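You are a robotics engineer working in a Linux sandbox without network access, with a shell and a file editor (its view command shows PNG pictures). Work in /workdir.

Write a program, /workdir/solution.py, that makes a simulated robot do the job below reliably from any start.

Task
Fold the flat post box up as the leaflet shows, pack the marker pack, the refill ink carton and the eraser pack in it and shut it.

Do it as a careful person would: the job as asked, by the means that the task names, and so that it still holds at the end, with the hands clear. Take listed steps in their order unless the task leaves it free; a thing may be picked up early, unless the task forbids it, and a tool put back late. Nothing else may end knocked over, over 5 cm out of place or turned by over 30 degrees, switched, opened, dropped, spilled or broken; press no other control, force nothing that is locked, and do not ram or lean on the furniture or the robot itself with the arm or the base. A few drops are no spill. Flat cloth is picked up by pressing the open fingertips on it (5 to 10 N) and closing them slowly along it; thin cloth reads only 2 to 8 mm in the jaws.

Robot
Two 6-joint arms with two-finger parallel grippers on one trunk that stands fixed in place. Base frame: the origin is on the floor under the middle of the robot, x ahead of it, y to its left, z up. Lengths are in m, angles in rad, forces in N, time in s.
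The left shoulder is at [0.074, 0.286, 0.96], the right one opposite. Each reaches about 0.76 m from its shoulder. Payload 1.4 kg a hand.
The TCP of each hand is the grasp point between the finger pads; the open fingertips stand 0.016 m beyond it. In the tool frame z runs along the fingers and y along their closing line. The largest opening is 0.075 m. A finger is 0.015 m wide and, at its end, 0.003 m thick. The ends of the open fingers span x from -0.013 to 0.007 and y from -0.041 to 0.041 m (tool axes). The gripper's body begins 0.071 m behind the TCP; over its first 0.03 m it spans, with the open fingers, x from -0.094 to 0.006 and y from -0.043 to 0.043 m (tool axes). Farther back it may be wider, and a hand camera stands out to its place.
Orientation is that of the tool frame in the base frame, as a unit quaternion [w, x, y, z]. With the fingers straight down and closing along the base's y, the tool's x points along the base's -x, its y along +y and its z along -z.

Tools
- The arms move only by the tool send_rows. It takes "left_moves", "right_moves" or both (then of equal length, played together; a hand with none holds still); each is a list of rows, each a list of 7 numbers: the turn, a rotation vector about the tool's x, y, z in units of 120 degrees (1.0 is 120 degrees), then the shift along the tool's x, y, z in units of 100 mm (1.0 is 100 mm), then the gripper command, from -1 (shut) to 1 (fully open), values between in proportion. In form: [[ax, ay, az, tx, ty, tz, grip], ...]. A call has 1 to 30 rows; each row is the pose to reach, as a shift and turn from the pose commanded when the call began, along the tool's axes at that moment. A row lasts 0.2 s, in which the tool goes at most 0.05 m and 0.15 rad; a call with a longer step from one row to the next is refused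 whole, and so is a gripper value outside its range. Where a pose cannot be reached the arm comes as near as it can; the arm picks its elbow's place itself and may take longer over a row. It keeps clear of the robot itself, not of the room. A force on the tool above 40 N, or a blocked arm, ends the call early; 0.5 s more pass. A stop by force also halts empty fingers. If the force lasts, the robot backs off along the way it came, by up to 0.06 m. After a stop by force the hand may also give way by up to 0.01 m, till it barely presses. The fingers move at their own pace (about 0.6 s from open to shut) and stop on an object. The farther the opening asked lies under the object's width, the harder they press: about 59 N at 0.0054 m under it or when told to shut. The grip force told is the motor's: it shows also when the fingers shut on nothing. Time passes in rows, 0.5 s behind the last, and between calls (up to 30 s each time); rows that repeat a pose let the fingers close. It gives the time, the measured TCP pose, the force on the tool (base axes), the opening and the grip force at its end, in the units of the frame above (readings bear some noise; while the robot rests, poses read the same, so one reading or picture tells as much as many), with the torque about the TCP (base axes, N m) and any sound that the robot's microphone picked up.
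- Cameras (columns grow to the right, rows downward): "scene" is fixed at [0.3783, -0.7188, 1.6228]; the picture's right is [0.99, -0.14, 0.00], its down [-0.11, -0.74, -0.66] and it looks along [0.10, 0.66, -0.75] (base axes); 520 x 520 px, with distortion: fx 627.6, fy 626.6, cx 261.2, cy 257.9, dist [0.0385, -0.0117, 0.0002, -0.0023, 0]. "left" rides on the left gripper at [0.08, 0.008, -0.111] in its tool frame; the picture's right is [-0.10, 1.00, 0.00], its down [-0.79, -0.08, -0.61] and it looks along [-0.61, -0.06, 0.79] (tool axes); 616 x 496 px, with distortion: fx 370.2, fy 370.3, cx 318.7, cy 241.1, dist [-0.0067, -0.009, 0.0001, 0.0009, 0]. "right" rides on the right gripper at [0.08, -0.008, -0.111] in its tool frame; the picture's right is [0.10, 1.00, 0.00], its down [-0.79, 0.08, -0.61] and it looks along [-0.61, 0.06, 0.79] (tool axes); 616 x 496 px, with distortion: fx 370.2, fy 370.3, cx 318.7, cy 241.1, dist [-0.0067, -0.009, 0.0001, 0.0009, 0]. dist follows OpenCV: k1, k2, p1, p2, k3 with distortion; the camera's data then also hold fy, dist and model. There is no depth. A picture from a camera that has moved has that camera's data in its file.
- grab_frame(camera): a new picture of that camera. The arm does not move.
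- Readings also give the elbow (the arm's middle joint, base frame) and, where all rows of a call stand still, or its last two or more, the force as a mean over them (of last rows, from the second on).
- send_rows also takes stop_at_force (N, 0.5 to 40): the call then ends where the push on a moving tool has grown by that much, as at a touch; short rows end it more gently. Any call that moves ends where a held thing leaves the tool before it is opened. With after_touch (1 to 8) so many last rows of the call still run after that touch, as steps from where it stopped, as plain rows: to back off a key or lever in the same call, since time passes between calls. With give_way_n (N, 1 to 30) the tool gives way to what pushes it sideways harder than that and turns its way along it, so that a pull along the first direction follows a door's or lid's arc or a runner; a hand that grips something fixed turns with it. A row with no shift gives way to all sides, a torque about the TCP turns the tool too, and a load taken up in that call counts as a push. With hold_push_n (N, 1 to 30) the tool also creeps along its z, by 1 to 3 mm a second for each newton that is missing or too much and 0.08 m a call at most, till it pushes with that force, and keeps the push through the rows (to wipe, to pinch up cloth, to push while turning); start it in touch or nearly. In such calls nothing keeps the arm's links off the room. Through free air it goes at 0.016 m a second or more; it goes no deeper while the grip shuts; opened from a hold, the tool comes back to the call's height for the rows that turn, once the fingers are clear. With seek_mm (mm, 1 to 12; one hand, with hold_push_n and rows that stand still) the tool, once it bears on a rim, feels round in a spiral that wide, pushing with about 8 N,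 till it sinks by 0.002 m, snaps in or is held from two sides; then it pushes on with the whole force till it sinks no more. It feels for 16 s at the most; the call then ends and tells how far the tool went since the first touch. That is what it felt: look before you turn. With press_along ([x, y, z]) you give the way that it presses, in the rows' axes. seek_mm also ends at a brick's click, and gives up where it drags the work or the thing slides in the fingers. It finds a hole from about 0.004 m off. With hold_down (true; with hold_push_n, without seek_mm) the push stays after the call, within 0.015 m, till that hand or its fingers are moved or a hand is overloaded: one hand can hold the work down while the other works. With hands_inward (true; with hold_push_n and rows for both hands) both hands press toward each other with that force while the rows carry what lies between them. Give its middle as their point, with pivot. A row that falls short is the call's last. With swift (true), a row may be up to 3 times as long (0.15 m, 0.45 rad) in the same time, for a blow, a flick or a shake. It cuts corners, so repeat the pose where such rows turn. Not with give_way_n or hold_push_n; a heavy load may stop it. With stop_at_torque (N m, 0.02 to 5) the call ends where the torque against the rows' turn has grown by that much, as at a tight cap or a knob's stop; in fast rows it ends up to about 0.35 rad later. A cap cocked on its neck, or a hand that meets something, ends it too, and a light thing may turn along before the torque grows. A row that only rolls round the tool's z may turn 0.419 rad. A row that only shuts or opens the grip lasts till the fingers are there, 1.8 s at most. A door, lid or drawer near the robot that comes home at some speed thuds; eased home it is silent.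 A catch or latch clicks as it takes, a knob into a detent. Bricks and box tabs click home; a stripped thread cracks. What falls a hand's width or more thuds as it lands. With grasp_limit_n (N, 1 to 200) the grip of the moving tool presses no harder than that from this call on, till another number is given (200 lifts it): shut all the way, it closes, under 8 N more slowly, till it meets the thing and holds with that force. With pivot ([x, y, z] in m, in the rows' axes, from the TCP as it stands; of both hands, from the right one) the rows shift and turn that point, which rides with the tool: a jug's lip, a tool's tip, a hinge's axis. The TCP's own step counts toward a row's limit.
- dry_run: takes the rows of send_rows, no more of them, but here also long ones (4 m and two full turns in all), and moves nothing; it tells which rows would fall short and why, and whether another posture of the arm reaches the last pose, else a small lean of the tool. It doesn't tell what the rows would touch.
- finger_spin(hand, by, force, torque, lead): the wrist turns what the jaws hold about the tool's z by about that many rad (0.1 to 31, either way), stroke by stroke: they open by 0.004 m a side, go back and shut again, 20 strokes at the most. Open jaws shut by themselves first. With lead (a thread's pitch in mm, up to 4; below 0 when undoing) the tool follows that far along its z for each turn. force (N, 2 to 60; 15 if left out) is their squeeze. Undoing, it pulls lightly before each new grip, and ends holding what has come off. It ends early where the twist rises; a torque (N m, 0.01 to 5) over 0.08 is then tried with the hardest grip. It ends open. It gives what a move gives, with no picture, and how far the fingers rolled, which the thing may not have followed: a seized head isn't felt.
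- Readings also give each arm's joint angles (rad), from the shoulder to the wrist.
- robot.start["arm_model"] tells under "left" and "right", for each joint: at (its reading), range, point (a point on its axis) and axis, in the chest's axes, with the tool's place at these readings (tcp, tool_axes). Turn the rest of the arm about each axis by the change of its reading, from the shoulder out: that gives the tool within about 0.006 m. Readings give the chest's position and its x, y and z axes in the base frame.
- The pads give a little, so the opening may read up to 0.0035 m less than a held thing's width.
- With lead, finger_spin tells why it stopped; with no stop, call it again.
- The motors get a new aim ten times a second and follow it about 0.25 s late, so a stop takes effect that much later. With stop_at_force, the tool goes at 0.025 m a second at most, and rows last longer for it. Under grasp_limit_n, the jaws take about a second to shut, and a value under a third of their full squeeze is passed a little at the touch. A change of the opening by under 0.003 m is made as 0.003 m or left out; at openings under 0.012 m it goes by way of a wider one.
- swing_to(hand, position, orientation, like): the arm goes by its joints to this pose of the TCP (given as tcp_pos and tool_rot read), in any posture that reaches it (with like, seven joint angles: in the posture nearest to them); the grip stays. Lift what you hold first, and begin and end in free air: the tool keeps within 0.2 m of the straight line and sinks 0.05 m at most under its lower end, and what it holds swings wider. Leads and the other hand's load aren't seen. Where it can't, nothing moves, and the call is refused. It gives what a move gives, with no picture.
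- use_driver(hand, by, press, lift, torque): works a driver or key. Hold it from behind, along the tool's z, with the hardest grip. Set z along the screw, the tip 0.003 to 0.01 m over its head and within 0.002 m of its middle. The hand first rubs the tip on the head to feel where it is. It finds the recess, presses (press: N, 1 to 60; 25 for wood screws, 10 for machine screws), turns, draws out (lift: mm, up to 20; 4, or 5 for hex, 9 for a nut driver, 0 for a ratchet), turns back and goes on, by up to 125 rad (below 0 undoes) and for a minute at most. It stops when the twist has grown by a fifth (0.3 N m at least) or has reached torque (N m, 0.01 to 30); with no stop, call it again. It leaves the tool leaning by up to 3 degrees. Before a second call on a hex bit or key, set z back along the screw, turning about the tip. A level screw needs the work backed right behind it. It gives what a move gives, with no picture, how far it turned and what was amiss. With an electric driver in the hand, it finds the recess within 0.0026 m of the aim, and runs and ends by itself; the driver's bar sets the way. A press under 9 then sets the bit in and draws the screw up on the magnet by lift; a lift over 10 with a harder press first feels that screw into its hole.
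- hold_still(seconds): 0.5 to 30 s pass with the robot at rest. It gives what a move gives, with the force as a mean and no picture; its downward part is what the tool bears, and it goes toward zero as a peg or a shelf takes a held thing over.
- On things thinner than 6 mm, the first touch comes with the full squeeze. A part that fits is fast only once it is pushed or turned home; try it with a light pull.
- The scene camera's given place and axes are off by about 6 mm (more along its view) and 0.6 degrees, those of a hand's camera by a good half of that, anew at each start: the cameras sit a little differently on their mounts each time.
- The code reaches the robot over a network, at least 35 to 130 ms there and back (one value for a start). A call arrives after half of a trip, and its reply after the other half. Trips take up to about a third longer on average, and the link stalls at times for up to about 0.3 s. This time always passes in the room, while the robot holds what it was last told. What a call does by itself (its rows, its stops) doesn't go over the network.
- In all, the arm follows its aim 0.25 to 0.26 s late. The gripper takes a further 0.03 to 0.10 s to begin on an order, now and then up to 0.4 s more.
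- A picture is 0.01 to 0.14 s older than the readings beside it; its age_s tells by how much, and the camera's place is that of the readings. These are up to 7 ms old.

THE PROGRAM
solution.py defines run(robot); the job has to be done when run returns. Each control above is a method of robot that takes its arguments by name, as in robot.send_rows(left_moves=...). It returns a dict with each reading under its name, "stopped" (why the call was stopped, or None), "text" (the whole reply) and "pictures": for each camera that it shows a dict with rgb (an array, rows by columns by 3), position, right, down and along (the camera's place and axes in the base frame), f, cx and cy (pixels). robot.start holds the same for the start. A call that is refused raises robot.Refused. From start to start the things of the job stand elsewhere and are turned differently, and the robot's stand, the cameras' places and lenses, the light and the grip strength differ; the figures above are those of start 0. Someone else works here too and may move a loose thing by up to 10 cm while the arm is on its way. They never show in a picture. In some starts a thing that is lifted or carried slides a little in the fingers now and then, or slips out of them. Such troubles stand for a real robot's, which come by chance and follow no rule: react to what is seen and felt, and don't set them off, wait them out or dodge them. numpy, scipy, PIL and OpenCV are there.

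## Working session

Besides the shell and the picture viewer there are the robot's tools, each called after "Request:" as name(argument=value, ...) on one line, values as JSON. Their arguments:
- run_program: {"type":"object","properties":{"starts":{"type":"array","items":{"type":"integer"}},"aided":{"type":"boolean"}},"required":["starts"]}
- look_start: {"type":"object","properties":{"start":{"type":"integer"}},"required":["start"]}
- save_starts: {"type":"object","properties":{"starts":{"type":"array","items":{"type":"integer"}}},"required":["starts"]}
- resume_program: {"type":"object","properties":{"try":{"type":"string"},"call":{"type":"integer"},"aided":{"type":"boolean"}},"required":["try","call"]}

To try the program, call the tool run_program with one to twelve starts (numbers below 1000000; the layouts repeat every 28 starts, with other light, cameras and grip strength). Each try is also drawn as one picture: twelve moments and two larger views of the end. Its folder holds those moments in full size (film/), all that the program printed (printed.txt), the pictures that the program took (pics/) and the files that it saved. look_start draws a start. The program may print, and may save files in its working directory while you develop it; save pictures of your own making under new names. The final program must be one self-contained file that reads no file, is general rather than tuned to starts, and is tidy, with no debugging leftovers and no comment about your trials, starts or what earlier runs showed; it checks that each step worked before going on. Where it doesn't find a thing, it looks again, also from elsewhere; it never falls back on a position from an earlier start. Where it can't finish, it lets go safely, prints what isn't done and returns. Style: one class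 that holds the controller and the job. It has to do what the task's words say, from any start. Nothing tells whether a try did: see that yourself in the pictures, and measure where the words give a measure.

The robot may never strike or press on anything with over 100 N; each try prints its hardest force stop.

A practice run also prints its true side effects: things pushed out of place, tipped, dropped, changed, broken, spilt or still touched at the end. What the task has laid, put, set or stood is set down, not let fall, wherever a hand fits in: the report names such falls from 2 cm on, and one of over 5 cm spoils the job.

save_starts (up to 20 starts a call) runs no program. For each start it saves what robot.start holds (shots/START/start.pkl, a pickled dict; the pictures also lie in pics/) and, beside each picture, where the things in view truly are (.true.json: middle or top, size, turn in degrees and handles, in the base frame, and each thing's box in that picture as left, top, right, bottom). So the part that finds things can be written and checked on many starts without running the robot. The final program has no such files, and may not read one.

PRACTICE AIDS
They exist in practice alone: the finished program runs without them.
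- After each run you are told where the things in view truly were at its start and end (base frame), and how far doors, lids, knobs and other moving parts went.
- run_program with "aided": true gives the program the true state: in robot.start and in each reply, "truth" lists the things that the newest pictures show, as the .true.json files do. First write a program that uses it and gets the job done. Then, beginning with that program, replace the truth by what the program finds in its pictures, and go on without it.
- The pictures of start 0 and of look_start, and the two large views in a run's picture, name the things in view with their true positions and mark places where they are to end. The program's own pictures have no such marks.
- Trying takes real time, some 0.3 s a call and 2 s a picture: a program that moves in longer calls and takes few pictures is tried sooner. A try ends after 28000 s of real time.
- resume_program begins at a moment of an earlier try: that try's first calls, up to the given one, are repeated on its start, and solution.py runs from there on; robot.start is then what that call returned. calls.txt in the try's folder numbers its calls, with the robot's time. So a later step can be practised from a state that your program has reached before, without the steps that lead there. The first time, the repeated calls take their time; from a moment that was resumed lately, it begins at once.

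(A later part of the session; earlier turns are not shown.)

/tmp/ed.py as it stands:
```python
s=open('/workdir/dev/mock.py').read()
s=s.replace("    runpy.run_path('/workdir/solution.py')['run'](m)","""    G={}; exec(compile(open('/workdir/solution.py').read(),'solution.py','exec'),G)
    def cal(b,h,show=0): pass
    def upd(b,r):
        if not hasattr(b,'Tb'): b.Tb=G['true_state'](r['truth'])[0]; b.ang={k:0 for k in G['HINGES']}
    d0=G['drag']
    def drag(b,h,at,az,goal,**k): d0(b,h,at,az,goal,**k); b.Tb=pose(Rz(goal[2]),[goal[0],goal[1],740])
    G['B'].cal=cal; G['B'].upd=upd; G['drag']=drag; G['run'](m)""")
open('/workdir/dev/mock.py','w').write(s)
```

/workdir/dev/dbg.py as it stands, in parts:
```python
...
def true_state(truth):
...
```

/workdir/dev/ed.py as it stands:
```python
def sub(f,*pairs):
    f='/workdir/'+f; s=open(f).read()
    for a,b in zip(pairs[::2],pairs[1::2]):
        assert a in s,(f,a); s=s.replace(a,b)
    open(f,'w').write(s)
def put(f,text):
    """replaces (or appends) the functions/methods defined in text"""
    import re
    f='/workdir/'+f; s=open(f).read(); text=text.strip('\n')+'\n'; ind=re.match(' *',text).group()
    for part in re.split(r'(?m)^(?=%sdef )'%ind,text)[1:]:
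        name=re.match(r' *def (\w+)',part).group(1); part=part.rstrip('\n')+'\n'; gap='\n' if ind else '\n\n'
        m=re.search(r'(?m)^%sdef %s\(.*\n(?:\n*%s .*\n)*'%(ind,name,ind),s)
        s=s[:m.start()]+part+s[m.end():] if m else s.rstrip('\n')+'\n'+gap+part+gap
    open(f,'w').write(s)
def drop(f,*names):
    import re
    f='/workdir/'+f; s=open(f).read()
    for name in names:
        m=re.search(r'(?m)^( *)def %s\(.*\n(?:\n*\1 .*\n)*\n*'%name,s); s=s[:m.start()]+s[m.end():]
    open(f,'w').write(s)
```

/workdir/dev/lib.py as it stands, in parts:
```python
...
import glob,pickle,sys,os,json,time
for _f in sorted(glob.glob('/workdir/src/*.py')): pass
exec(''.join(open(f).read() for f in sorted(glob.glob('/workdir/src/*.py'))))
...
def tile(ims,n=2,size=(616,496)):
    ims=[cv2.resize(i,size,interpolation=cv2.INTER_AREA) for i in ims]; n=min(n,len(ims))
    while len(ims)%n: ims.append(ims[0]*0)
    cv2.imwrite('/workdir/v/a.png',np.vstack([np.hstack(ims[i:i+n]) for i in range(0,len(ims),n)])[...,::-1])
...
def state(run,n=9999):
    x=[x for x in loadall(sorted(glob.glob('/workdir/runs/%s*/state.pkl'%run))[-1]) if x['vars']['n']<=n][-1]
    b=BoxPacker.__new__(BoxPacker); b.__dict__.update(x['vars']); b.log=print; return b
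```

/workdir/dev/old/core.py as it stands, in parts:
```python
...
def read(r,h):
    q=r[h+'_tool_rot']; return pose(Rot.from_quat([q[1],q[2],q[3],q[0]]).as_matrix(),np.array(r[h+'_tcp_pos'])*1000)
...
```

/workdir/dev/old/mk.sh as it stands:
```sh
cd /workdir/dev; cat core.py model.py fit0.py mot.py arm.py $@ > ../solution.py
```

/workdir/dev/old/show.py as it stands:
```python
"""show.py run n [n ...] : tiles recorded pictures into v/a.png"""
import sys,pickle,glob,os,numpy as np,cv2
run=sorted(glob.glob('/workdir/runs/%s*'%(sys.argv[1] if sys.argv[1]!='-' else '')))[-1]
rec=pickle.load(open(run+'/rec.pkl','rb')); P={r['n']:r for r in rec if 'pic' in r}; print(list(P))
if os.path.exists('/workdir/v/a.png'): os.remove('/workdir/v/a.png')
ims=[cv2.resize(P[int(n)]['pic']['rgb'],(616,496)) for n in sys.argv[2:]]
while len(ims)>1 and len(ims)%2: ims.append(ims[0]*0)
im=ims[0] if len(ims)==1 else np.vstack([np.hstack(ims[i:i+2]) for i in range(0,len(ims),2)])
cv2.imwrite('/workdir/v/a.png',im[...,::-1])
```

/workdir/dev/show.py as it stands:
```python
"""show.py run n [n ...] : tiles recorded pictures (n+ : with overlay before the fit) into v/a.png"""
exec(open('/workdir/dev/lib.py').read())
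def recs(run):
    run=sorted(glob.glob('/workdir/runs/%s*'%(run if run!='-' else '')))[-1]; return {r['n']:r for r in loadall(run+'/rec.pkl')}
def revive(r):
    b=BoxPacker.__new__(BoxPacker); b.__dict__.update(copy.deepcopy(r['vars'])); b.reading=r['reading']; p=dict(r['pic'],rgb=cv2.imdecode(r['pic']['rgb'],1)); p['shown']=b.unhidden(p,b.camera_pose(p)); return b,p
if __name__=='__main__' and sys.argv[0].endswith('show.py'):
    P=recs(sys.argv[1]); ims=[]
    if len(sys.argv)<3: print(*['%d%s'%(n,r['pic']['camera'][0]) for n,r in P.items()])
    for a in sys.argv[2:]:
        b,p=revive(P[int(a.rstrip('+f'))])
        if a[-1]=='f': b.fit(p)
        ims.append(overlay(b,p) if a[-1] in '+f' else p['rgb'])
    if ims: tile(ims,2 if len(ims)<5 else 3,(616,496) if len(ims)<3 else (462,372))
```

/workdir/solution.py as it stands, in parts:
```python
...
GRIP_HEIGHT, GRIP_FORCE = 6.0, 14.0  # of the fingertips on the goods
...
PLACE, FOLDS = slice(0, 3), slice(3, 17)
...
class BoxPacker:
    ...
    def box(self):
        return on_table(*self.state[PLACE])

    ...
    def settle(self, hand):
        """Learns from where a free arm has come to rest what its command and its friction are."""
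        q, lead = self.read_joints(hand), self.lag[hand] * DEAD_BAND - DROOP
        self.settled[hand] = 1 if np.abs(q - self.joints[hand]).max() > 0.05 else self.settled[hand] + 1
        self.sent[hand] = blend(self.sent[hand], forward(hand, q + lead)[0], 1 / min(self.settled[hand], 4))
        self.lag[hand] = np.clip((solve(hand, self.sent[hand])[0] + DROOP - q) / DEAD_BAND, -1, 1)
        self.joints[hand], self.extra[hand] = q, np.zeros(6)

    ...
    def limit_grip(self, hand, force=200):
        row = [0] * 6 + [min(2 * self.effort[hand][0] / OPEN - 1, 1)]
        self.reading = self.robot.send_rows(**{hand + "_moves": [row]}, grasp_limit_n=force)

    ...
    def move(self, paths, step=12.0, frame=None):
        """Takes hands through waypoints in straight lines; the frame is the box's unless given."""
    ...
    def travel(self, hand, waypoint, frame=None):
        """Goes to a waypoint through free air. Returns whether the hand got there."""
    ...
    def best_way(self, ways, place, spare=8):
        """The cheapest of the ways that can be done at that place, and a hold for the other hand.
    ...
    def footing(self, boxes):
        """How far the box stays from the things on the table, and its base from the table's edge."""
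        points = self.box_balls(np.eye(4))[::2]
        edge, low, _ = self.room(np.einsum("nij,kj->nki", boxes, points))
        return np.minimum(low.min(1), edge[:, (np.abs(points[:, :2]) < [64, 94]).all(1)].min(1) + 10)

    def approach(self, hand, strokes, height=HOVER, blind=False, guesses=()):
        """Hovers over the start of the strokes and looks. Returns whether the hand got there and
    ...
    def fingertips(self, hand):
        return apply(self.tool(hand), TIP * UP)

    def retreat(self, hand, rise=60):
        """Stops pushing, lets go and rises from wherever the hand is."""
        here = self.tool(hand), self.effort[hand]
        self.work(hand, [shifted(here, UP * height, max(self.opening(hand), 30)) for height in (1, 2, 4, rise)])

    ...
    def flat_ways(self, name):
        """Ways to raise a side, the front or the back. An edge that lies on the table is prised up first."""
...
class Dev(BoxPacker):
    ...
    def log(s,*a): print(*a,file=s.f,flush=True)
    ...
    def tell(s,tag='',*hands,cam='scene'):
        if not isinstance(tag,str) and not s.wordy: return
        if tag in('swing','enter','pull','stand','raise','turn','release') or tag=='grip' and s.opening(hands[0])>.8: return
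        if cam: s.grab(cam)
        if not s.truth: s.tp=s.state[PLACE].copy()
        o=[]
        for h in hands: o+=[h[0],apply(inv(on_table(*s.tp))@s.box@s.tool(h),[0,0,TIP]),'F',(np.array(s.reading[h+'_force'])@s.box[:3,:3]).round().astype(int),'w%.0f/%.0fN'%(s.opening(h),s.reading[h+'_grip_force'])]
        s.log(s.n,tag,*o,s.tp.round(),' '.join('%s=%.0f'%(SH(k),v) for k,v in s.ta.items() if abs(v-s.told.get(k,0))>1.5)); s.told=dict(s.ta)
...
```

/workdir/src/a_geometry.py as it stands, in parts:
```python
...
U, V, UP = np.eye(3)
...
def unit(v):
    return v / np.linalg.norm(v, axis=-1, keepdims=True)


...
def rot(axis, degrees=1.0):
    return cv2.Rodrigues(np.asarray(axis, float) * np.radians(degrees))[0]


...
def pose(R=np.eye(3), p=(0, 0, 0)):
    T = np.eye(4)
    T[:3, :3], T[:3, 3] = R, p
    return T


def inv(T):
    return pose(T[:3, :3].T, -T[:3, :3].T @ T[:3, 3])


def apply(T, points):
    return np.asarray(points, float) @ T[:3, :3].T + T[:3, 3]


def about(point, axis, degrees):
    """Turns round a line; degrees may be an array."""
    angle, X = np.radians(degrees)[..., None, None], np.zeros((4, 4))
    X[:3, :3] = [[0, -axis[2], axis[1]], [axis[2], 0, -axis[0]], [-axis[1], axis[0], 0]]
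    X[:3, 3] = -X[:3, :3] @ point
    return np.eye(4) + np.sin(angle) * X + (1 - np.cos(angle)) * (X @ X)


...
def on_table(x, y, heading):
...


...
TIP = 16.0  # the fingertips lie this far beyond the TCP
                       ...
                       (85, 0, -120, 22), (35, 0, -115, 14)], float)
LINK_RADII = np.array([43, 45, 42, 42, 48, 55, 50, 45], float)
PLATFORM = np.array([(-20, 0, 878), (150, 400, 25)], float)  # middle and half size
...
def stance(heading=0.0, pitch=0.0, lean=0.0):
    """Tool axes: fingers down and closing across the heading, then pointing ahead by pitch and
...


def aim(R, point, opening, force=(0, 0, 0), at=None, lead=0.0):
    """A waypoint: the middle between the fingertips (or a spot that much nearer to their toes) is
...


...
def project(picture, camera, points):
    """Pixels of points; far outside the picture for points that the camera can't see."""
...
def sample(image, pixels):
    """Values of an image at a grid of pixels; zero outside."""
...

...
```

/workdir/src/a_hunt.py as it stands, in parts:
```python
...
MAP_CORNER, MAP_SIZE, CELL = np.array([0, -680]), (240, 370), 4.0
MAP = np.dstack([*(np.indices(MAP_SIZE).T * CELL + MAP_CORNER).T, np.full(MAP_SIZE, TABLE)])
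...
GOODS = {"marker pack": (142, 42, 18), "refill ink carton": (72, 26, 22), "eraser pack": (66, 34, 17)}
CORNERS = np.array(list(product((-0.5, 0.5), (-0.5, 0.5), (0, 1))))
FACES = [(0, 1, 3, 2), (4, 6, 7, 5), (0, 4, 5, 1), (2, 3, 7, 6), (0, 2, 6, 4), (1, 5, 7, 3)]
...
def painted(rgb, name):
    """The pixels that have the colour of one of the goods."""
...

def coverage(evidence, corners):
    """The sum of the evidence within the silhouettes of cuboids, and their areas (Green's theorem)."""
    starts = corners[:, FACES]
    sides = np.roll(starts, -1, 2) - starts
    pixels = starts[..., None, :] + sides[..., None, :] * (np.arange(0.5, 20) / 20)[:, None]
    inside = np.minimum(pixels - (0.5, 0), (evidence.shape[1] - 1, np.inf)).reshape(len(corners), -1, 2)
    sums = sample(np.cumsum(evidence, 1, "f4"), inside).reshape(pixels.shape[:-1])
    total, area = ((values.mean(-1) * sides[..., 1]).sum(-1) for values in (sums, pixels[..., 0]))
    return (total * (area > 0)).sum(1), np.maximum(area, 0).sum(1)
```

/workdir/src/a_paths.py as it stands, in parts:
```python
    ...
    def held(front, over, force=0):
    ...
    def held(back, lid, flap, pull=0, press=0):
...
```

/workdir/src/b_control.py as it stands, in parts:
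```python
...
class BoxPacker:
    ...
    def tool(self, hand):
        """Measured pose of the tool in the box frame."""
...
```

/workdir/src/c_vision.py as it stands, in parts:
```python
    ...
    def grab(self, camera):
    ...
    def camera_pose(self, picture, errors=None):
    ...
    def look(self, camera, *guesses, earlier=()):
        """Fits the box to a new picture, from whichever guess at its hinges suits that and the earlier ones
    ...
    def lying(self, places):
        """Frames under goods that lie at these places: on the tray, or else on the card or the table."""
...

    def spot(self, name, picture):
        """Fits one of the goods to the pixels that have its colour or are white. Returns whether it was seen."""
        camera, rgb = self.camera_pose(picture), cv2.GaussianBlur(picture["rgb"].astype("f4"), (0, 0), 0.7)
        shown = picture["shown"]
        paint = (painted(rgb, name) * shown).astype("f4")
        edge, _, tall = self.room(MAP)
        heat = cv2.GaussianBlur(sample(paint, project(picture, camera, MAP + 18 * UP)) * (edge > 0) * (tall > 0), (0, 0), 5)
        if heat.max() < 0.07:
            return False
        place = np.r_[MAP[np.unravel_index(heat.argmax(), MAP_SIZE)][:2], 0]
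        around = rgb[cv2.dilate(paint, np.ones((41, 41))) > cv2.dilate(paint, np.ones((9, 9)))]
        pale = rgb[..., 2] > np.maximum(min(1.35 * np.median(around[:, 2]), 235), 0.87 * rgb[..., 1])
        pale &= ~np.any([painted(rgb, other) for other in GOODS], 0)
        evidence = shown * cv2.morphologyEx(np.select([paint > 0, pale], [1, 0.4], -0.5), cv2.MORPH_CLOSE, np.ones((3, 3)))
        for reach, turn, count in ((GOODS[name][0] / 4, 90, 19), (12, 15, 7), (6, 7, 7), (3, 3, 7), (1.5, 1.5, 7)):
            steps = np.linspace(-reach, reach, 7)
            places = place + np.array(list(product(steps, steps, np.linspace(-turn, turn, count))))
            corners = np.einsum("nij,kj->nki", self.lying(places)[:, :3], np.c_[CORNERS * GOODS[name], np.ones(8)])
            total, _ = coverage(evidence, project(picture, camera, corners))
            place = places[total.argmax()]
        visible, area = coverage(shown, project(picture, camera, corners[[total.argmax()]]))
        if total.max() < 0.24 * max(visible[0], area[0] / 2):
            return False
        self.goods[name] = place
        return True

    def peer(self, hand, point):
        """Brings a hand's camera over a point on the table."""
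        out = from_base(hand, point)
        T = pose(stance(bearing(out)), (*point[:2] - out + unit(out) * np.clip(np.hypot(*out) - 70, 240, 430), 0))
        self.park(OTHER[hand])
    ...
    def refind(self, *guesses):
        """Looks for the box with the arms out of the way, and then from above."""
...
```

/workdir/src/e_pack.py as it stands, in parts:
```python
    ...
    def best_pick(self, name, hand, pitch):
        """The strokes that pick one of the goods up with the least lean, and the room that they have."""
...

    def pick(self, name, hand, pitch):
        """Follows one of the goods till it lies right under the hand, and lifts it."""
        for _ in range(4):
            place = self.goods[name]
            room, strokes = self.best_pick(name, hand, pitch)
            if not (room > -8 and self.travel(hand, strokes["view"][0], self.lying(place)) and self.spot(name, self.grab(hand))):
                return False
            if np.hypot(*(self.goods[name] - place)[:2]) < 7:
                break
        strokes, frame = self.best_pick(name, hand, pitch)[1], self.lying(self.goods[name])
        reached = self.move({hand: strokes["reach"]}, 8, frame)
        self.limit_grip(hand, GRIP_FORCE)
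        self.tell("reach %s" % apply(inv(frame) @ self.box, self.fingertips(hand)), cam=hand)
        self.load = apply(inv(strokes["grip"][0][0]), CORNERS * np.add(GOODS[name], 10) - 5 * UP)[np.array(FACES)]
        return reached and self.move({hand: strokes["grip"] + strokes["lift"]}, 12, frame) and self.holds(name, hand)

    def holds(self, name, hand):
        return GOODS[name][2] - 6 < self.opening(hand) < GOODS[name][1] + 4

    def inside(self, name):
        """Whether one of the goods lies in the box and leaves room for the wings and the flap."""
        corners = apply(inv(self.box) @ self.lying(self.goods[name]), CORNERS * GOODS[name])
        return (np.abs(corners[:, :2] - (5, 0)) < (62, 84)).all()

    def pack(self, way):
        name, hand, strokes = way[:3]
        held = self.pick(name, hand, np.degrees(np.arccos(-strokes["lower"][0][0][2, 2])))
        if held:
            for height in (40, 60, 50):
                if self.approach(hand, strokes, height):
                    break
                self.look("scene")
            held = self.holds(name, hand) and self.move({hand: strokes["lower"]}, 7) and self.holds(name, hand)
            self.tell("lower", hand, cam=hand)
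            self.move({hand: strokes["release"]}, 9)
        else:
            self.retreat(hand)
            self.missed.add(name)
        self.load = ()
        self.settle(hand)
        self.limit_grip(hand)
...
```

```bash
cd /workdir; cat > /tmp/t8.py <<'E'
exec(open('/workdir/dev/show.py').read().split("if __name__")[0])
out=[]
for f in sorted(glob.glob('/workdir/runs/10[456]*/rec.pkl')):
    F=open(f,'rb'); prev=None
    while 1:
        try: r=pickle.load(F)
        except Exception: break
        if prev is not None and len(r['vars']['load']): out.append((f.split('/')[-2],prev,{k:v for k,v in r['vars'].items() if k!='ground'},r['truth']))
        prev=r if len(r['vars']['load']) and r['pic']['camera']!='scene' else None
        if prev is not None: prev['vars'].pop('ground',0) if 0 else None
for o in out: o[1]['vars']={k:v for k,v in o[1]['vars'].items() if k!='ground'}
pickle.dump(out,open('/tmp/held.pkl','wb')); print(len(out))
E
python /tmp/t8.py; cat > /tmp/t9.py <<'E'
exec(open('/workdir/dev/show.py').read().split("if __name__")[0])
def evidence_of(name,picture):
    rgb=cv2.GaussianBlur(picture["rgb"].astype("f4"), (0, 0), 0.7); shown=picture['shown']
    paint = (painted(rgb, name) * shown).astype("f4")
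    around = rgb[cv2.dilate(paint, np.ones((41, 41))) > cv2.dilate(paint, np.ones((9, 9)))]
    if not len(around): return None
    pale = rgb[..., 2] > np.maximum(min(1.35 * np.median(around[:, 2]), 235), 0.87 * rgb[..., 1])
    pale &= ~np.any([painted(rgb, other) for other in GOODS], 0)
    return shown * cv2.morphologyEx(np.select([paint > 0, pale], [1, 0.4], -0.5), cv2.MORPH_CLOSE, np.ones((3, 3)))
ims=[]; E=[]
for run,r,after,truth2 in pickle.load(open('/tmp/held.pkl','rb')):
    load=r['vars']['load']; r['vars']['load']=(); b,p=revive(r); hand=p['camera']
    C=np.zeros((8,3)); C[np.array(FACES).ravel()]=load.reshape(-1,3); size=np.linalg.norm([C[4]-C[0],C[2]-C[0],C[1]-C[0]],axis=1)-10
    name=min(GOODS,key=lambda k:np.abs(size-GOODS[k]).sum()); R=unit(np.array([C[4]-C[0],C[2]-C[0],C[1]-C[0]])).T; T=pose(R,C[::2].mean(0)+5*R[:,2])
    ev=evidence_of(name,p)
    if ev is None: print(run,r['n'],name,'none'); continue
    t=[t for t in r['truth'] if t['name']==name]; tp=true_state(r['truth'])[0]
    cam=pose(p=b.mount_error[hand])@b.mount[hand]
    lean=np.degrees(np.arcsin(T[1,2]))
    T0=T; T=pose(rot(np.cross(T[:3,1]*np.sign(T[1,1]),V),np.degrees(1)))@T if 0 else T
    # jaws square the good up
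    A=Rotation.align_vectors([V*np.sign(T[1,1])],[T[:3,1]])[0].as_matrix(); T=about(TIP*UP,UP,0)@pose(A@T[:3,:3],T[:3,3]*[1,0,1])
    sh=np.array(list(product(np.arange(-24,25,2),[0],np.arange(-12,9,2))),float)
    corners=apply(T,CORNERS*GOODS[name]+sh[:,None])
    tot,area=coverage(ev,project(p,cam,corners)); s=sh[tot.argmax()]; vis=coverage(p['shown'],project(p,cam,corners[[tot.argmax()]]))[0][0]
    o=''
    if t and tp is not None:
        b.state=after['state']; g=apply(inv(on_table(*tp)),np.array(t[0]['centre'])*1000); tr=apply(inv(T)@inv(b.tool(hand)),g)-[0,0,GOODS[name][2]/2]; o=(tr.round(),t[0].get('tilt')); E.append([tr[0],s[0]])
    print(run[4:],r['n'],name[:3],'pitch %.0f lean %.0f'%(np.degrees(np.arcsin(abs(T[2,0]))),lean),s[::2],'%.2f'%(tot.max()/vis),o)
    im=p['rgb'].copy(); px=project(p,cam,corners[tot.argmax()])
    for f in FACES: cv2.polylines(im,[px[list(f)].astype('i4')],True,(255,0,255))
    ims.append(im)
E=np.array(E); print(E[:,0].std(),(E[:,0]-E[:,1]).std(),(E[:,0]-E[:,1]).mean()); tile(ims[-12:],4,(308,248))
E
python /tmp/t9.py
```

```text
64
start19 419 mar pitch 38 lean 0 [0. 0.] 0.88 (array([-0.,  3.,  2.]), 1)
start19 422 mar pitch 38 lean 0 [0. 0.] 0.87 (array([-1.,  2.,  1.]), 1)
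start19 425 mar pitch 38 lean 0 [0. 0.] 0.87 (array([-0.,  2.,  2.]), 0)
start19 469 ref pitch 22 lean 0 [ 0. -2.] 0.56 (array([-1.,  1., -1.]), 0)
start19 492 era pitch 38 lean 0 [2. 0.] 0.71 (array([-1., -0., -0.]), 1)
start23 462 mar pitch 38 lean 0 [-6.  0.] 0.85 (array([-7., -2.,  1.]), 0)
start23 494 ref pitch 8 lean 0 [0. 2.] 0.58 (array([ 3., -1.,  0.]), 0)
start23 517 era pitch 8 lean -8 [-2. -2.] 0.76 (array([-1.,  1., -3.]), 6)
start25 387 mar pitch 38 lean 0 [ 6. -2.] 0.90 (array([ 4., -0.,  0.]), 1)
start25 410 ref pitch 38 lean 0 [ 4. -2.] 0.83 (array([ 2.,  0., -0.]), 1)
start25 440 era pitch 22 lean -16 [-2.  0.] 0.63 (array([3., 2., 2.]), 14)
start26 482 mar pitch 8 lean 0 [-8.  2.] 0.80 (array([-3.,  1.,  2.]), 0)
start26 507 ref pitch 22 lean -16 [-2. -6.] 0.60 (array([-1.,  1., -7.]), 10)
start26 539 era pitch 38 lean 0 [-6.  0.] 0.62 (array([ 2.,  1., -5.]), 1)
start27 409 mar pitch 38 lean -8 [-4. -4.] 0.86 (array([-4., -2., -2.]), 4)
start27 432 ref pitch 38 lean 0 [0. 0.] 0.75 (array([-1., -1.,  2.]), 1)
start27 463 era pitch 8 lean 0 [-4.  8.] 0.62 (array([-3., -0.,  2.]), 1)
start28 400 mar pitch 38 lean 0 [-2.  0.] 0.86 (array([-0., -1.,  0.]), 1)
start28 424 ref pitch 38 lean 16 [ 0. -4.] 0.81 (array([ 1., -1., -4.]), 3)
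start28 456 era pitch 22 lean 16 [-2.  2.] 0.66 (array([-0., -0.,  1.]), 14)
start29 453 mar pitch 38 lean 0 [ 6. -4.] 0.88 (array([ 5.,  2., -2.]), 1)
start29 476 ref pitch 38 lean 0 [ 6. -6.] 0.76 (array([ 4.,  1., -4.]), 4)
start29 508 era pitch 38 lean -16 [-8. -2.] 0.57 (array([-8., -1., -1.]), 15)
start30 463 mar pitch 38 lean 0 [-4.  0.] 0.89 (array([-3.,  3.,  2.]), 1)
start30 486 ref pitch 38 lean 0 [-6.  0.] 0.80 (array([-3.,  2.,  2.]), 0)
start30 521 era pitch 8 lean 0 [2. 0.] 0.73 (array([ 1., -2., -0.]), 1)
start31 411 mar pitch 38 lean 0 [ 0. -2.] 0.85 (array([ 2.,  0., -0.]), 1)
start31 434 ref pitch 38 lean 0 [-4.  0.] 0.63 (array([-1.,  1., -0.]), 0)
start31 466 era pitch 8 lean 0 [0. 0.] 0.68 (array([ 1., -1.,  1.]), 0)
start33 395 mar pitch 38 lean 0 [0. 0.] 0.86 (array([4., 3., 2.]), 1)
start33 418 ref pitch 38 lean 0 [  0. -12.] 0.80 (array([ 3.,  1., -8.]), 1)
start33 452 era pitch 8 lean 0 [  6. -12.] 0.62 (array([  5.,   1., -11.]), 3)
start34 394 mar pitch 38 lean 0 [-2.  0.] 0.85 (array([-2.,  2.,  1.]), 1)
start34 417 ref pitch 38 lean -8 [-6.  2.] 0.71 (array([-4.,  2.,  3.]), 1)
start34 449 era pitch 8 lean 0 [ 0. -2.] 0.72 (array([-2., -6.,  1.]), 0)
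start50 403 mar pitch 38 lean 16 [ 4. -4.] 0.79 (array([ 2., -0., -3.]), 16)
start50 425 ref pitch 38 lean 8 [-2.  2.] 0.77 (array([-0.,  0., -1.]), 0)
start50 453 era pitch 8 lean 0 [2. 0.] 0.74 (array([1., 1., 1.]), 0)
start35 455 mar pitch 38 lean 0 [ 2. -4.] 0.87 (array([ 3., -2., -5.]), 1)
start35 479 ref pitch 22 lean -16 [-2.  6.] 0.71 (array([ 3., -1.,  5.]), 2)
start35 504 era pitch 8 lean 0 [0. 2.] 0.79 (array([ 2., -1.,  3.]), 1)
start36 383 mar pitch 38 lean 0 [-6.  0.] 0.83 (array([-9., -0., -2.]), 1)
start36 413 ref pitch 38 lean 0 [-6.  0.] 0.81 (array([-9., -1.,  0.]), 1)
start36 437 ref pitch 22 lean 0 [-22.   0.] 0.67 (array([-23.,  -0.,   1.]), 1)
start36 477 ref pitch 8 lean 0 [-22.   0.] 0.71 (array([-20.,  -1.,  -2.]), 1)
start36 525 era pitch 38 lean 0 [-8.  2.] 0.71 (array([-7., -1., -0.]), 0)
start37 398 mar pitch 38 lean 8 [-2. -2.] 0.82 (array([-2., -2.,  1.]), 8)
start37 422 ref pitch 38 lean 0 [ 0. -2.] 0.79 (array([1., 3., 0.]), 1)
start37 459 era pitch 8 lean 0 [-2.  0.] 0.81 (array([-6., -1.,  0.]), 1)
start38 415 mar pitch 38 lean 0 [-4.  0.] 0.84 (array([-4., -0.,  1.]), 1)
start38 438 ref pitch 38 lean 0 [-2.  2.] 0.77 (array([ 1.,  1., -0.]), 1)
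start38 473 era pitch 8 lean 0 [0. 2.] 0.66 (array([-1.,  1.,  2.]), 0)
start39 406 mar pitch 38 lean 0 [ 4. -4.] 0.91 (array([ 3., -0., -3.]), 1)
start39 443 ref pitch 38 lean 0 [ 2. -4.] 0.77 (array([ 5.,  1., -3.]), 1)
start39 467 era pitch 38 lean -16 [ 0. -2.] 0.64 (array([-5.,  0., -2.]), 13)
start40 396 mar pitch 8 lean 0 [-6.  2.] 0.79 (array([ 3.,  1., -3.]), 1)
start40 420 ref pitch 22 lean 0 [  0. -12.] 0.71 (array([  3.,   1., -12.]), 0)
start40 459 era pitch 38 lean 0 [  4. -10.] 0.81 (array([ 5.,  1., -8.]), 0)
start41 406 mar pitch 38 lean 0 [ 6. -2.] 0.89 (array([3., 0., 1.]), 1)
start41 430 ref pitch 38 lean 0 [2. 0.] 0.73 (array([ 2., -1.,  0.]), 1)
start41 466 era pitch 8 lean 0 [4. 2.] 0.66 (array([ 3., -0.,  2.]), 1)
start60 427 mar pitch 38 lean 8 [-2. -2.] 0.79 (array([-4.,  2.,  0.]), 7)
start60 450 ref pitch 38 lean 0 [-2. -2.] 0.60 (array([-3.,  2., -1.]), 1)
start60 481 era pitch 22 lean 0 [-4.  2.] 0.56 (array([-1.,  1., -2.]), 0)
5.059366078647671 2.551224182239971 0.6016668009499193
```

View /workdir/v/a.png

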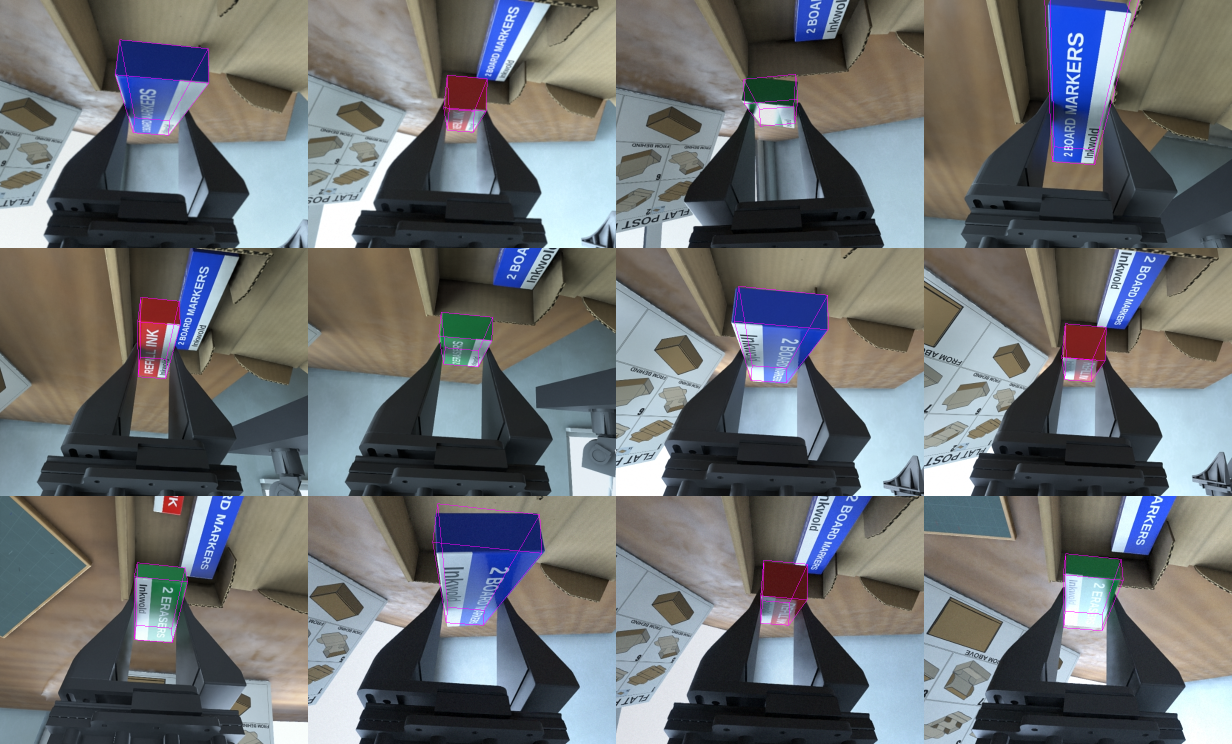

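```bash
cd /workdir; cat > /tmp/e3.py <<'E'
import sys; sys.path.insert(0,'/workdir/dev')
from ed import *
sub('src/a_geometry.py','[43, 45, 42, 42, 48, 55, 50, 45]','[43, 45, 42, 52, 68, 55, 50, 45]')
sub('src/a_hunt.py','''def coverage(evidence, corners):''','''def likeness(picture, name):
    """How much each pixel speaks for one of the goods: 1 for its colour, less for the white of its label."""
    rgb = cv2.GaussianBlur(picture["rgb"].astype("f4"), (0, 0), 0.7)
    paint = (painted(rgb, name) * picture["shown"]).astype("f4")
    around = rgb[cv2.dilate(paint, np.ones((41, 41))) > cv2.dilate(paint, np.ones((9, 9)))]
    pale = rgb[..., 2] > np.maximum(min(1.35 * np.median(np.r_[around[:, 2], 255]), 235), 0.87 * rgb[..., 1])
    pale &= ~np.any([painted(rgb, other) for other in GOODS], 0)
    return picture["shown"] * cv2.morphologyEx(np.select([paint > 0, pale], [1, 0.4], -0.5), cv2.MORPH_CLOSE, np.ones((3, 3)))


def coverage(evidence, corners):''')
put('src/c_vision.py','''
    def spot(self, name, picture):
        """Fits one of the goods to the pixels that look like it. Returns whether it was seen."""
        camera, evidence = self.camera_pose(picture), likeness(picture, name)
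        edge, _, tall = self.room(MAP)
        paint = sample((evidence > 0.9).astype("f4"), project(picture, camera, MAP + 18 * UP))
        heat = cv2.GaussianBlur(paint * (edge > 0) * (tall > 0), (0, 0), 5)
        if heat.max() < 0.07:
            return False
        place = np.r_[MAP[np.unravel_index(heat.argmax(), MAP_SIZE)][:2], 0]
        for reach, turn, count in ((GOODS[name][0] / 4, 90, 19), (12, 15, 7), (6, 7, 7), (3, 3, 7), (1.5, 1.5, 7)):
            steps = np.linspace(-reach, reach, 7)
            places = place + np.array(list(product(steps, steps, np.linspace(-turn, turn, count))))
            corners = np.einsum("nij,kj->nki", self.lying(places)[:, :3], np.c_[CORNERS * GOODS[name], np.ones(8)])
            total, _ = coverage(evidence, project(picture, camera, corners))
            place = places[total.argmax()]
        visible, area = coverage(picture["shown"], project(picture, camera, corners[[total.argmax()]]))
        if total.max() < 0.24 * max(visible[0], area[0] / 2):
            return False
        self.goods[name] = place
        return True

    def off_grasp(self, name, hand, grasp):
        """How far one of the goods sits off its planned pose between the jaws, along the tool's axes."""
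        picture, camera = self.grab(hand), pose(p=self.mount_error[hand]) @ self.mount[hand]
        shifts = np.array(list(product(range(-24, 25, 2), [0], range(-14, 7, 2)))) @ grasp[:3, :3].T
        corners = apply(grasp, CORNERS * GOODS[name]) + shifts[:, None]
        total, area = coverage(likeness(picture, name), project(picture, camera, corners))
        return shifts[total.argmax()] * (total.max() > 0.3 * area[total.argmax()])
''')
put('src/e_pack.py','''
    def pick(self, name, hand, pitch):
        """Follows one of the goods till it lies right under the hand, and lifts it."""
        for _ in range(4):
            place = self.goods[name]
            room, strokes = self.best_pick(name, hand, pitch)
            if not (room > -8 and self.travel(hand, strokes["view"][0], self.lying(place)) and self.spot(name, self.grab(hand))):
                return False
            if np.hypot(*(self.goods[name] - place)[:2]) < 7:
                break
        strokes, frame = self.best_pick(name, hand, pitch)[1], self.lying(self.goods[name])
        if not self.move({hand: strokes["reach"]}, 8, frame):
            return False
        lack = (frame @ strokes["reach"][-1][0] - self.box @ self.tool(hand))[:3, 3]
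        frame = pose(p=np.clip(lack, -8, 8)) @ frame
        self.move({hand: strokes["reach"][-1:]}, 8, frame)
        self.limit_grip(hand, GRIP_FORCE)
        self.tell("reach %s %s" % (lack, apply(inv(self.lying(self.goods[name])) @ self.box, self.fingertips(hand))), cam=None)
        return self.move({hand: strokes["grip"] + strokes["lift"]}, 12, frame) and self.holds(name, hand)

    def put_in(self, name, hand, strokes, pitch):
        """Sets one of the goods down in the box, allowing for how it sits in the jaws. Returns whether it was still held."""
        grasp = inv(aim(stance(0, pitch), GRIP_HEIGHT * UP, 0)[0])
        self.load = apply(grasp, CORNERS * np.add(GOODS[name], 10) - 5 * UP)[np.array(FACES)]
        for height in (40, 60, 50):
            if self.approach(hand, strokes, height):
                break
            self.look("scene")
        self.load = ()
        frame = self.box @ pose(p=-strokes["lower"][0][0][:3, :3] @ self.off_grasp(name, hand, grasp))
        self.log("off", (inv(self.box) @ frame)[:3, 3])
        held = self.holds(name, hand) and self.move({hand: strokes["lower"]}, 7, frame) and self.holds(name, hand)
        self.tell("lower", hand, cam=None)
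        self.move({hand: strokes["release"]}, 9, frame)
        return held

    def pack(self, way):
        name, hand, strokes = way[:3]
        pitch = np.degrees(np.arccos(-strokes["lower"][0][0][2, 2]))
        if self.pick(name, hand, pitch):
            placed = self.put_in(name, hand, strokes, pitch)
        else:
            placed = False
            self.retreat(hand)
            self.missed.add(name)
        self.settle(hand)
        self.limit_grip(hand)
        if placed:
            self.refind()
            self.packed = {good for good in self.packed | {name} if not self.spot(good, self.picture) or self.inside(good)}
''')
E
python /tmp/e3.py; cat > dev/final.py <<'E'
"""builds the clean solution.py"""
import glob,re
s=''.join(open(f).read() for f in sorted(glob.glob('/workdir/src/*.py')))
s=''.join(l for l in s.splitlines(True) if not re.match(r'\s*self\.(log|tell)\(|\s*self\.match = ',l))
s=re.sub(r'\n{4,}','\n\n\n',s); s=re.sub(r'\n{3}(    )',r'\n\n\1',s)
assert not re.search(r'self\.(log|tell|n|match)\b',s)
open('/workdir/solution.py','w').write(s.rstrip('\n')+'\n'); compile(s,'s','exec'); print(s.count('\n'),'lines',max(map(len,s.splitlines())))
E
python dev/final.py; python -m pyflakes solution.py 2>&1 | head; cat > /tmp/t4.py <<'E'
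exec(open('/workdir/dev/lib.py').read())
b=state('106_start60',13)
W=b.flat_ways('left side')+b.flat_ways('right side'); print(b.state[PLACE])
for h in (95,):
  for x in range(445,521,25):
    row=[]
    for y in range(65,200,25):
        pl=np.array([x,y,h]); box=on_table(*pl); f=b.footing(box[None])[0]; best=-1
        if f>8:
          for sp in (16,8,3,0):
            w,H=b.best_way(W,pl,sp)
            if w: best=sp; break
        row.append('%2d%s'%(best,w.name[0]+w.hand[0]+str(int(w.keys[0][1][0,3]))+str(np.array(H.point[:2])) if best>=0 else '  '))
    print(x,' '.join(row))
E
python /tmp/t4.py; python dev/lg.py 106:60 0 75 | cut -c1-400
```

```text
1980 lines 148
python3.13: No module named pyflakes
[522.6 116.1  95.4]
445 -1   -1   -1   -1   -1   -1  
470 -1    3lr-8[ 45.  -33.5]  3ll8[-45.  -33.5]  3ll-21[-75.  -33.5] -1   -1  
495 -1   -1   -1   -1   -1   -1  
520 -1   -1   -1   -1   -1   -1  

### 106_start60 c
left side r @26 |push 5N |rock 4N ls=6 |prise r [-14 98 29] w45/3N ls=26 |bend 3N ls=138 lbe=-8 lfe=-8 |dwell r [17 44 20] w34/3N <57 r 0.85 [6 0 -0] lfe=-33?(-0)>
left side l @69
```

```bash
cd /workdir && ls && ls src dev && wc -l src/*.py && cat dev/mk.sh dev/mockall.sh dev/final.py && cat dev/mock.py
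```

```text
bak
dev
pics
runs
shots
solution.py
src
start0
v
dev:
crop.py
dbg.py
ed.py
feas.py
final.py
gaps.py
lg.py
lg.sh
lib.py
mk.sh
mock.py
mockall.sh
old
ortho.npy
ortho.py
prises.py
show.py
spots.py
t2.py
t3.py
t4.py
t5.py
t_ajar.py
t_goods.py
t_map.py
t_survey.py
tail.py
tips.py
tq.py
track.py
x.py
y.py
y2.py
y_front.py
y_roll.py
z.py

src:
a_geometry.py
a_hunt.py
a_paths.py
b_control.py
c_vision.py
c_zplan.py
d_fold.py
e_pack.py
   353 src/a_geometry.py
    69 src/a_hunt.py
   347 src/a_paths.py
   272 src/b_control.py
   341 src/c_vision.py
   243 src/c_zplan.py
   259 src/d_fold.py
   128 src/e_pack.py
  2012 total
cd /workdir; cat src/*.py dev/dbg.py dev/$1 dev/tail.py > solution.py
cd /workdir; export OMP_NUM_THREADS=1 OPENBLAS_NUM_THREADS=1
echo ${@:-$(seq 0 27)} | tr ' ' '\n' | xargs -P2 -I{} sh -c 'python dev/mock.py {} > /tmp/mock/{}.out 2>&1'
for n in ${@:-$(seq 0 27)}; do echo -n "$n: c$(grep -c carry /tmp/mock/$n/log.txt) $(grep -E 'Stopped|CRASH|Error' /tmp/mock/$n.out | cut -c1-250 | sed 's/Not done.*//') $(grep -c 'at limit' /tmp/mock/$n.out | sed 's/^0$//')| "; done
"""builds the clean solution.py"""
import glob,re
s=''.join(open(f).read() for f in sorted(glob.glob('/workdir/src/*.py')))
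s=''.join(l for l in s.splitlines(True) if not re.match(r'\s*self\.(log|tell)\(|\s*self\.match = ',l))
s=re.sub(r'\n{4,}','\n\n\n',s); s=re.sub(r'\n{3}(    )',r'\n\n\1',s)
assert not re.search(r'self\.(log|tell|n|match)\b',s)
open('/workdir/solution.py','w').write(s.rstrip('\n')+'\n'); compile(s,'s','exec'); print(s.count('\n'),'lines',max(map(len,s.splitlines())))
"""mock.py start | mock.py run call : kinematic stand-in; catches crashes, long rows and reach problems offline"""
import sys,os,json,pickle,glob
exec(compile(open('/workdir/solution.py').read(),'solution.py','exec'))
B=[]; _begin=begin
def begin(r): B.append(_begin(r)); return B[0]
class Mock:
    class Refused(Exception): pass
    def __init__(s,n):
        s.start=pickle.load(open(f'/workdir/shots/{n%28}/start.pkl','rb')); s.start['truth']=list({t['name']:t for c in ERRORS for t in json.load(open(f'/workdir/shots/{n%28}/pics/000_{c}.true.json'))['things']}.values())
        s.T={h:forward(h,np.delete(s.start[h+'_joint angles'],2))[0] for h in SIDE}; s.g={h:.075 for h in SIDE}; s.n=0; s.rows=0
    def state(s):
        r={k:v for k,v in s.start.items() if k not in('arm_model','truth','pictures')}; s.n+=1; r['stopped']=None; r['text']=''; r['heard']='click'*2*any(abs(g-.013)<1e-4 for g in s.g.values())
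        for h in SIDE: r[h+'_grip_force']=4.5; r[h+'_gripper_width']=s.g[h]; r[h+'_joint angles']=list(np.insert(B[0].joints[h] if B and B[0].effort[h][1:].any() else solve(h,s.T[h])[0],2,0))
        return r
    def send_rows(s,**k):
        s.lim=k.get('grasp_limit_n',getattr(s,'lim',200))
        for h in SIDE:
            T0=s.T[h]; bad=None
            for row in k.get(h+'_moves',[]):
                T=T0@pose(rot(row[:3],120),np.array(row[3:6])*100); D=inv(s.T[h])@T
                if np.linalg.norm(D[:3,3])>50 or np.linalg.norm(turn_of(D))>8.59: raise s.Refused('long row')
                if solve(h,T)[1]<0.01: bad=solve(h,T)[0].round(2).tolist()
                s.T[h]=T; s.g[h]=max((row[6]+1)*.0375,.008)
            if bad: print('call',s.n+1,h,'at limit',bad)
        s.rows+=max(len(k.get(h+'_moves',[])) for h in SIDE)
        g=gap(*[arm_balls(h,s.T[h],s.g[h]*1000)[1] for h in SIDE])
        if g<15: print('call',s.n+1,'arms gap',round(g))
        return s.state()
    def hold_still(s,seconds): return s.state()
def mock_survey(b):
    p=dict(b.reading['pictures']['scene'],camera='scene'); P=[dict(p,shown=b.unhidden(p,b.camera_pose(p)))]; H=[dict(b.reading['pictures'][h],camera=h,joints=b.read_joints(h),opening=75) for h in SIDE]
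    b.expect_place(1,b.tp); b.map_table(*b.top_view(P+[dict(p,shown=b.unhidden(p,b.camera_pose(p))) for p in H]),b.top_view(P)[1])
    m=[t for t in b.truth if t['name'] in('marker pack','eraser pack')]; c=np.array([t['centre'][:2] for t in m])*1000; d=c[1]-c[0]
    if np.hypot(*b.tray[:2]-c.mean(0))>40:
        b.tray=np.r_[c.mean(0),np.degrees(np.arctan2(d[1],d[0]))]; t=distance_from(stamp([rectangle(*TRAY)],b.tray)>0); tall=distance_from((b.ground[...,2]==0)&(t>60)); b.ground[...,1:]=np.dstack([np.min([t,tall,MAP[...,0]-130],0),tall]); b.log('mock tray')
def mock_spot(b,k,p):
    if b.angle('lid')>40: return False
    t=[t for t in b.truth if t['name']==k][0]; b.goods[k]=np.r_[np.array(t['centre'][:2])*1000,t['yaw']]; return True
Dev.survey=mock_survey; Dev.spot=mock_spot; Dev.holds=Dev.inside=lambda *a:True
def mock_look(b,camera,*g,**k):
    if g: b.expect_folds(0,**g[0])
    b.doubt[:17]=0; b.doubt[:,:17]=0
    for h in HINGES:
        if b.angle(h)==25: b.expect(h,35,0)
    return True
Dev.look=mock_look; Dev.grab=lambda *a:None; Dev.tell=lambda *a,**k:None; Dev.mark=lambda s:pickle.dumps({k:v for k,v in s.vars().items() if k!='ground'}); Dev.calibrate=lambda *a:None
if __name__=='__main__':
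    d='/tmp/mock/'+sys.argv[1]; os.makedirs(d,exist_ok=True); os.chdir(d)
    if len(sys.argv)>2:
        f=glob.glob('/workdir/runs/%s*/state.pkl'%sys.argv[1])[0]; m=Mock(int(f.split('start')[1].split('/')[0])); S=[x for x in loadall(f) if x['vars']['n']<=int(sys.argv[2])][-1]
        m.T={h:forward(h,S['q'][h])[0] for h in SIDE}; m.start=dict(m.state(),time=S['time'],truth=m.start['truth']); m.n=S['vars']['n']
    else: m=Mock(int(sys.argv[1]))
    run(m); pickle.dump(B[0].vars(),open('end.pkl','wb')); builtins.print(open('log.txt').read()[-1500:],'mock ok',m.n,'calls',m.rows/5,'s')
```

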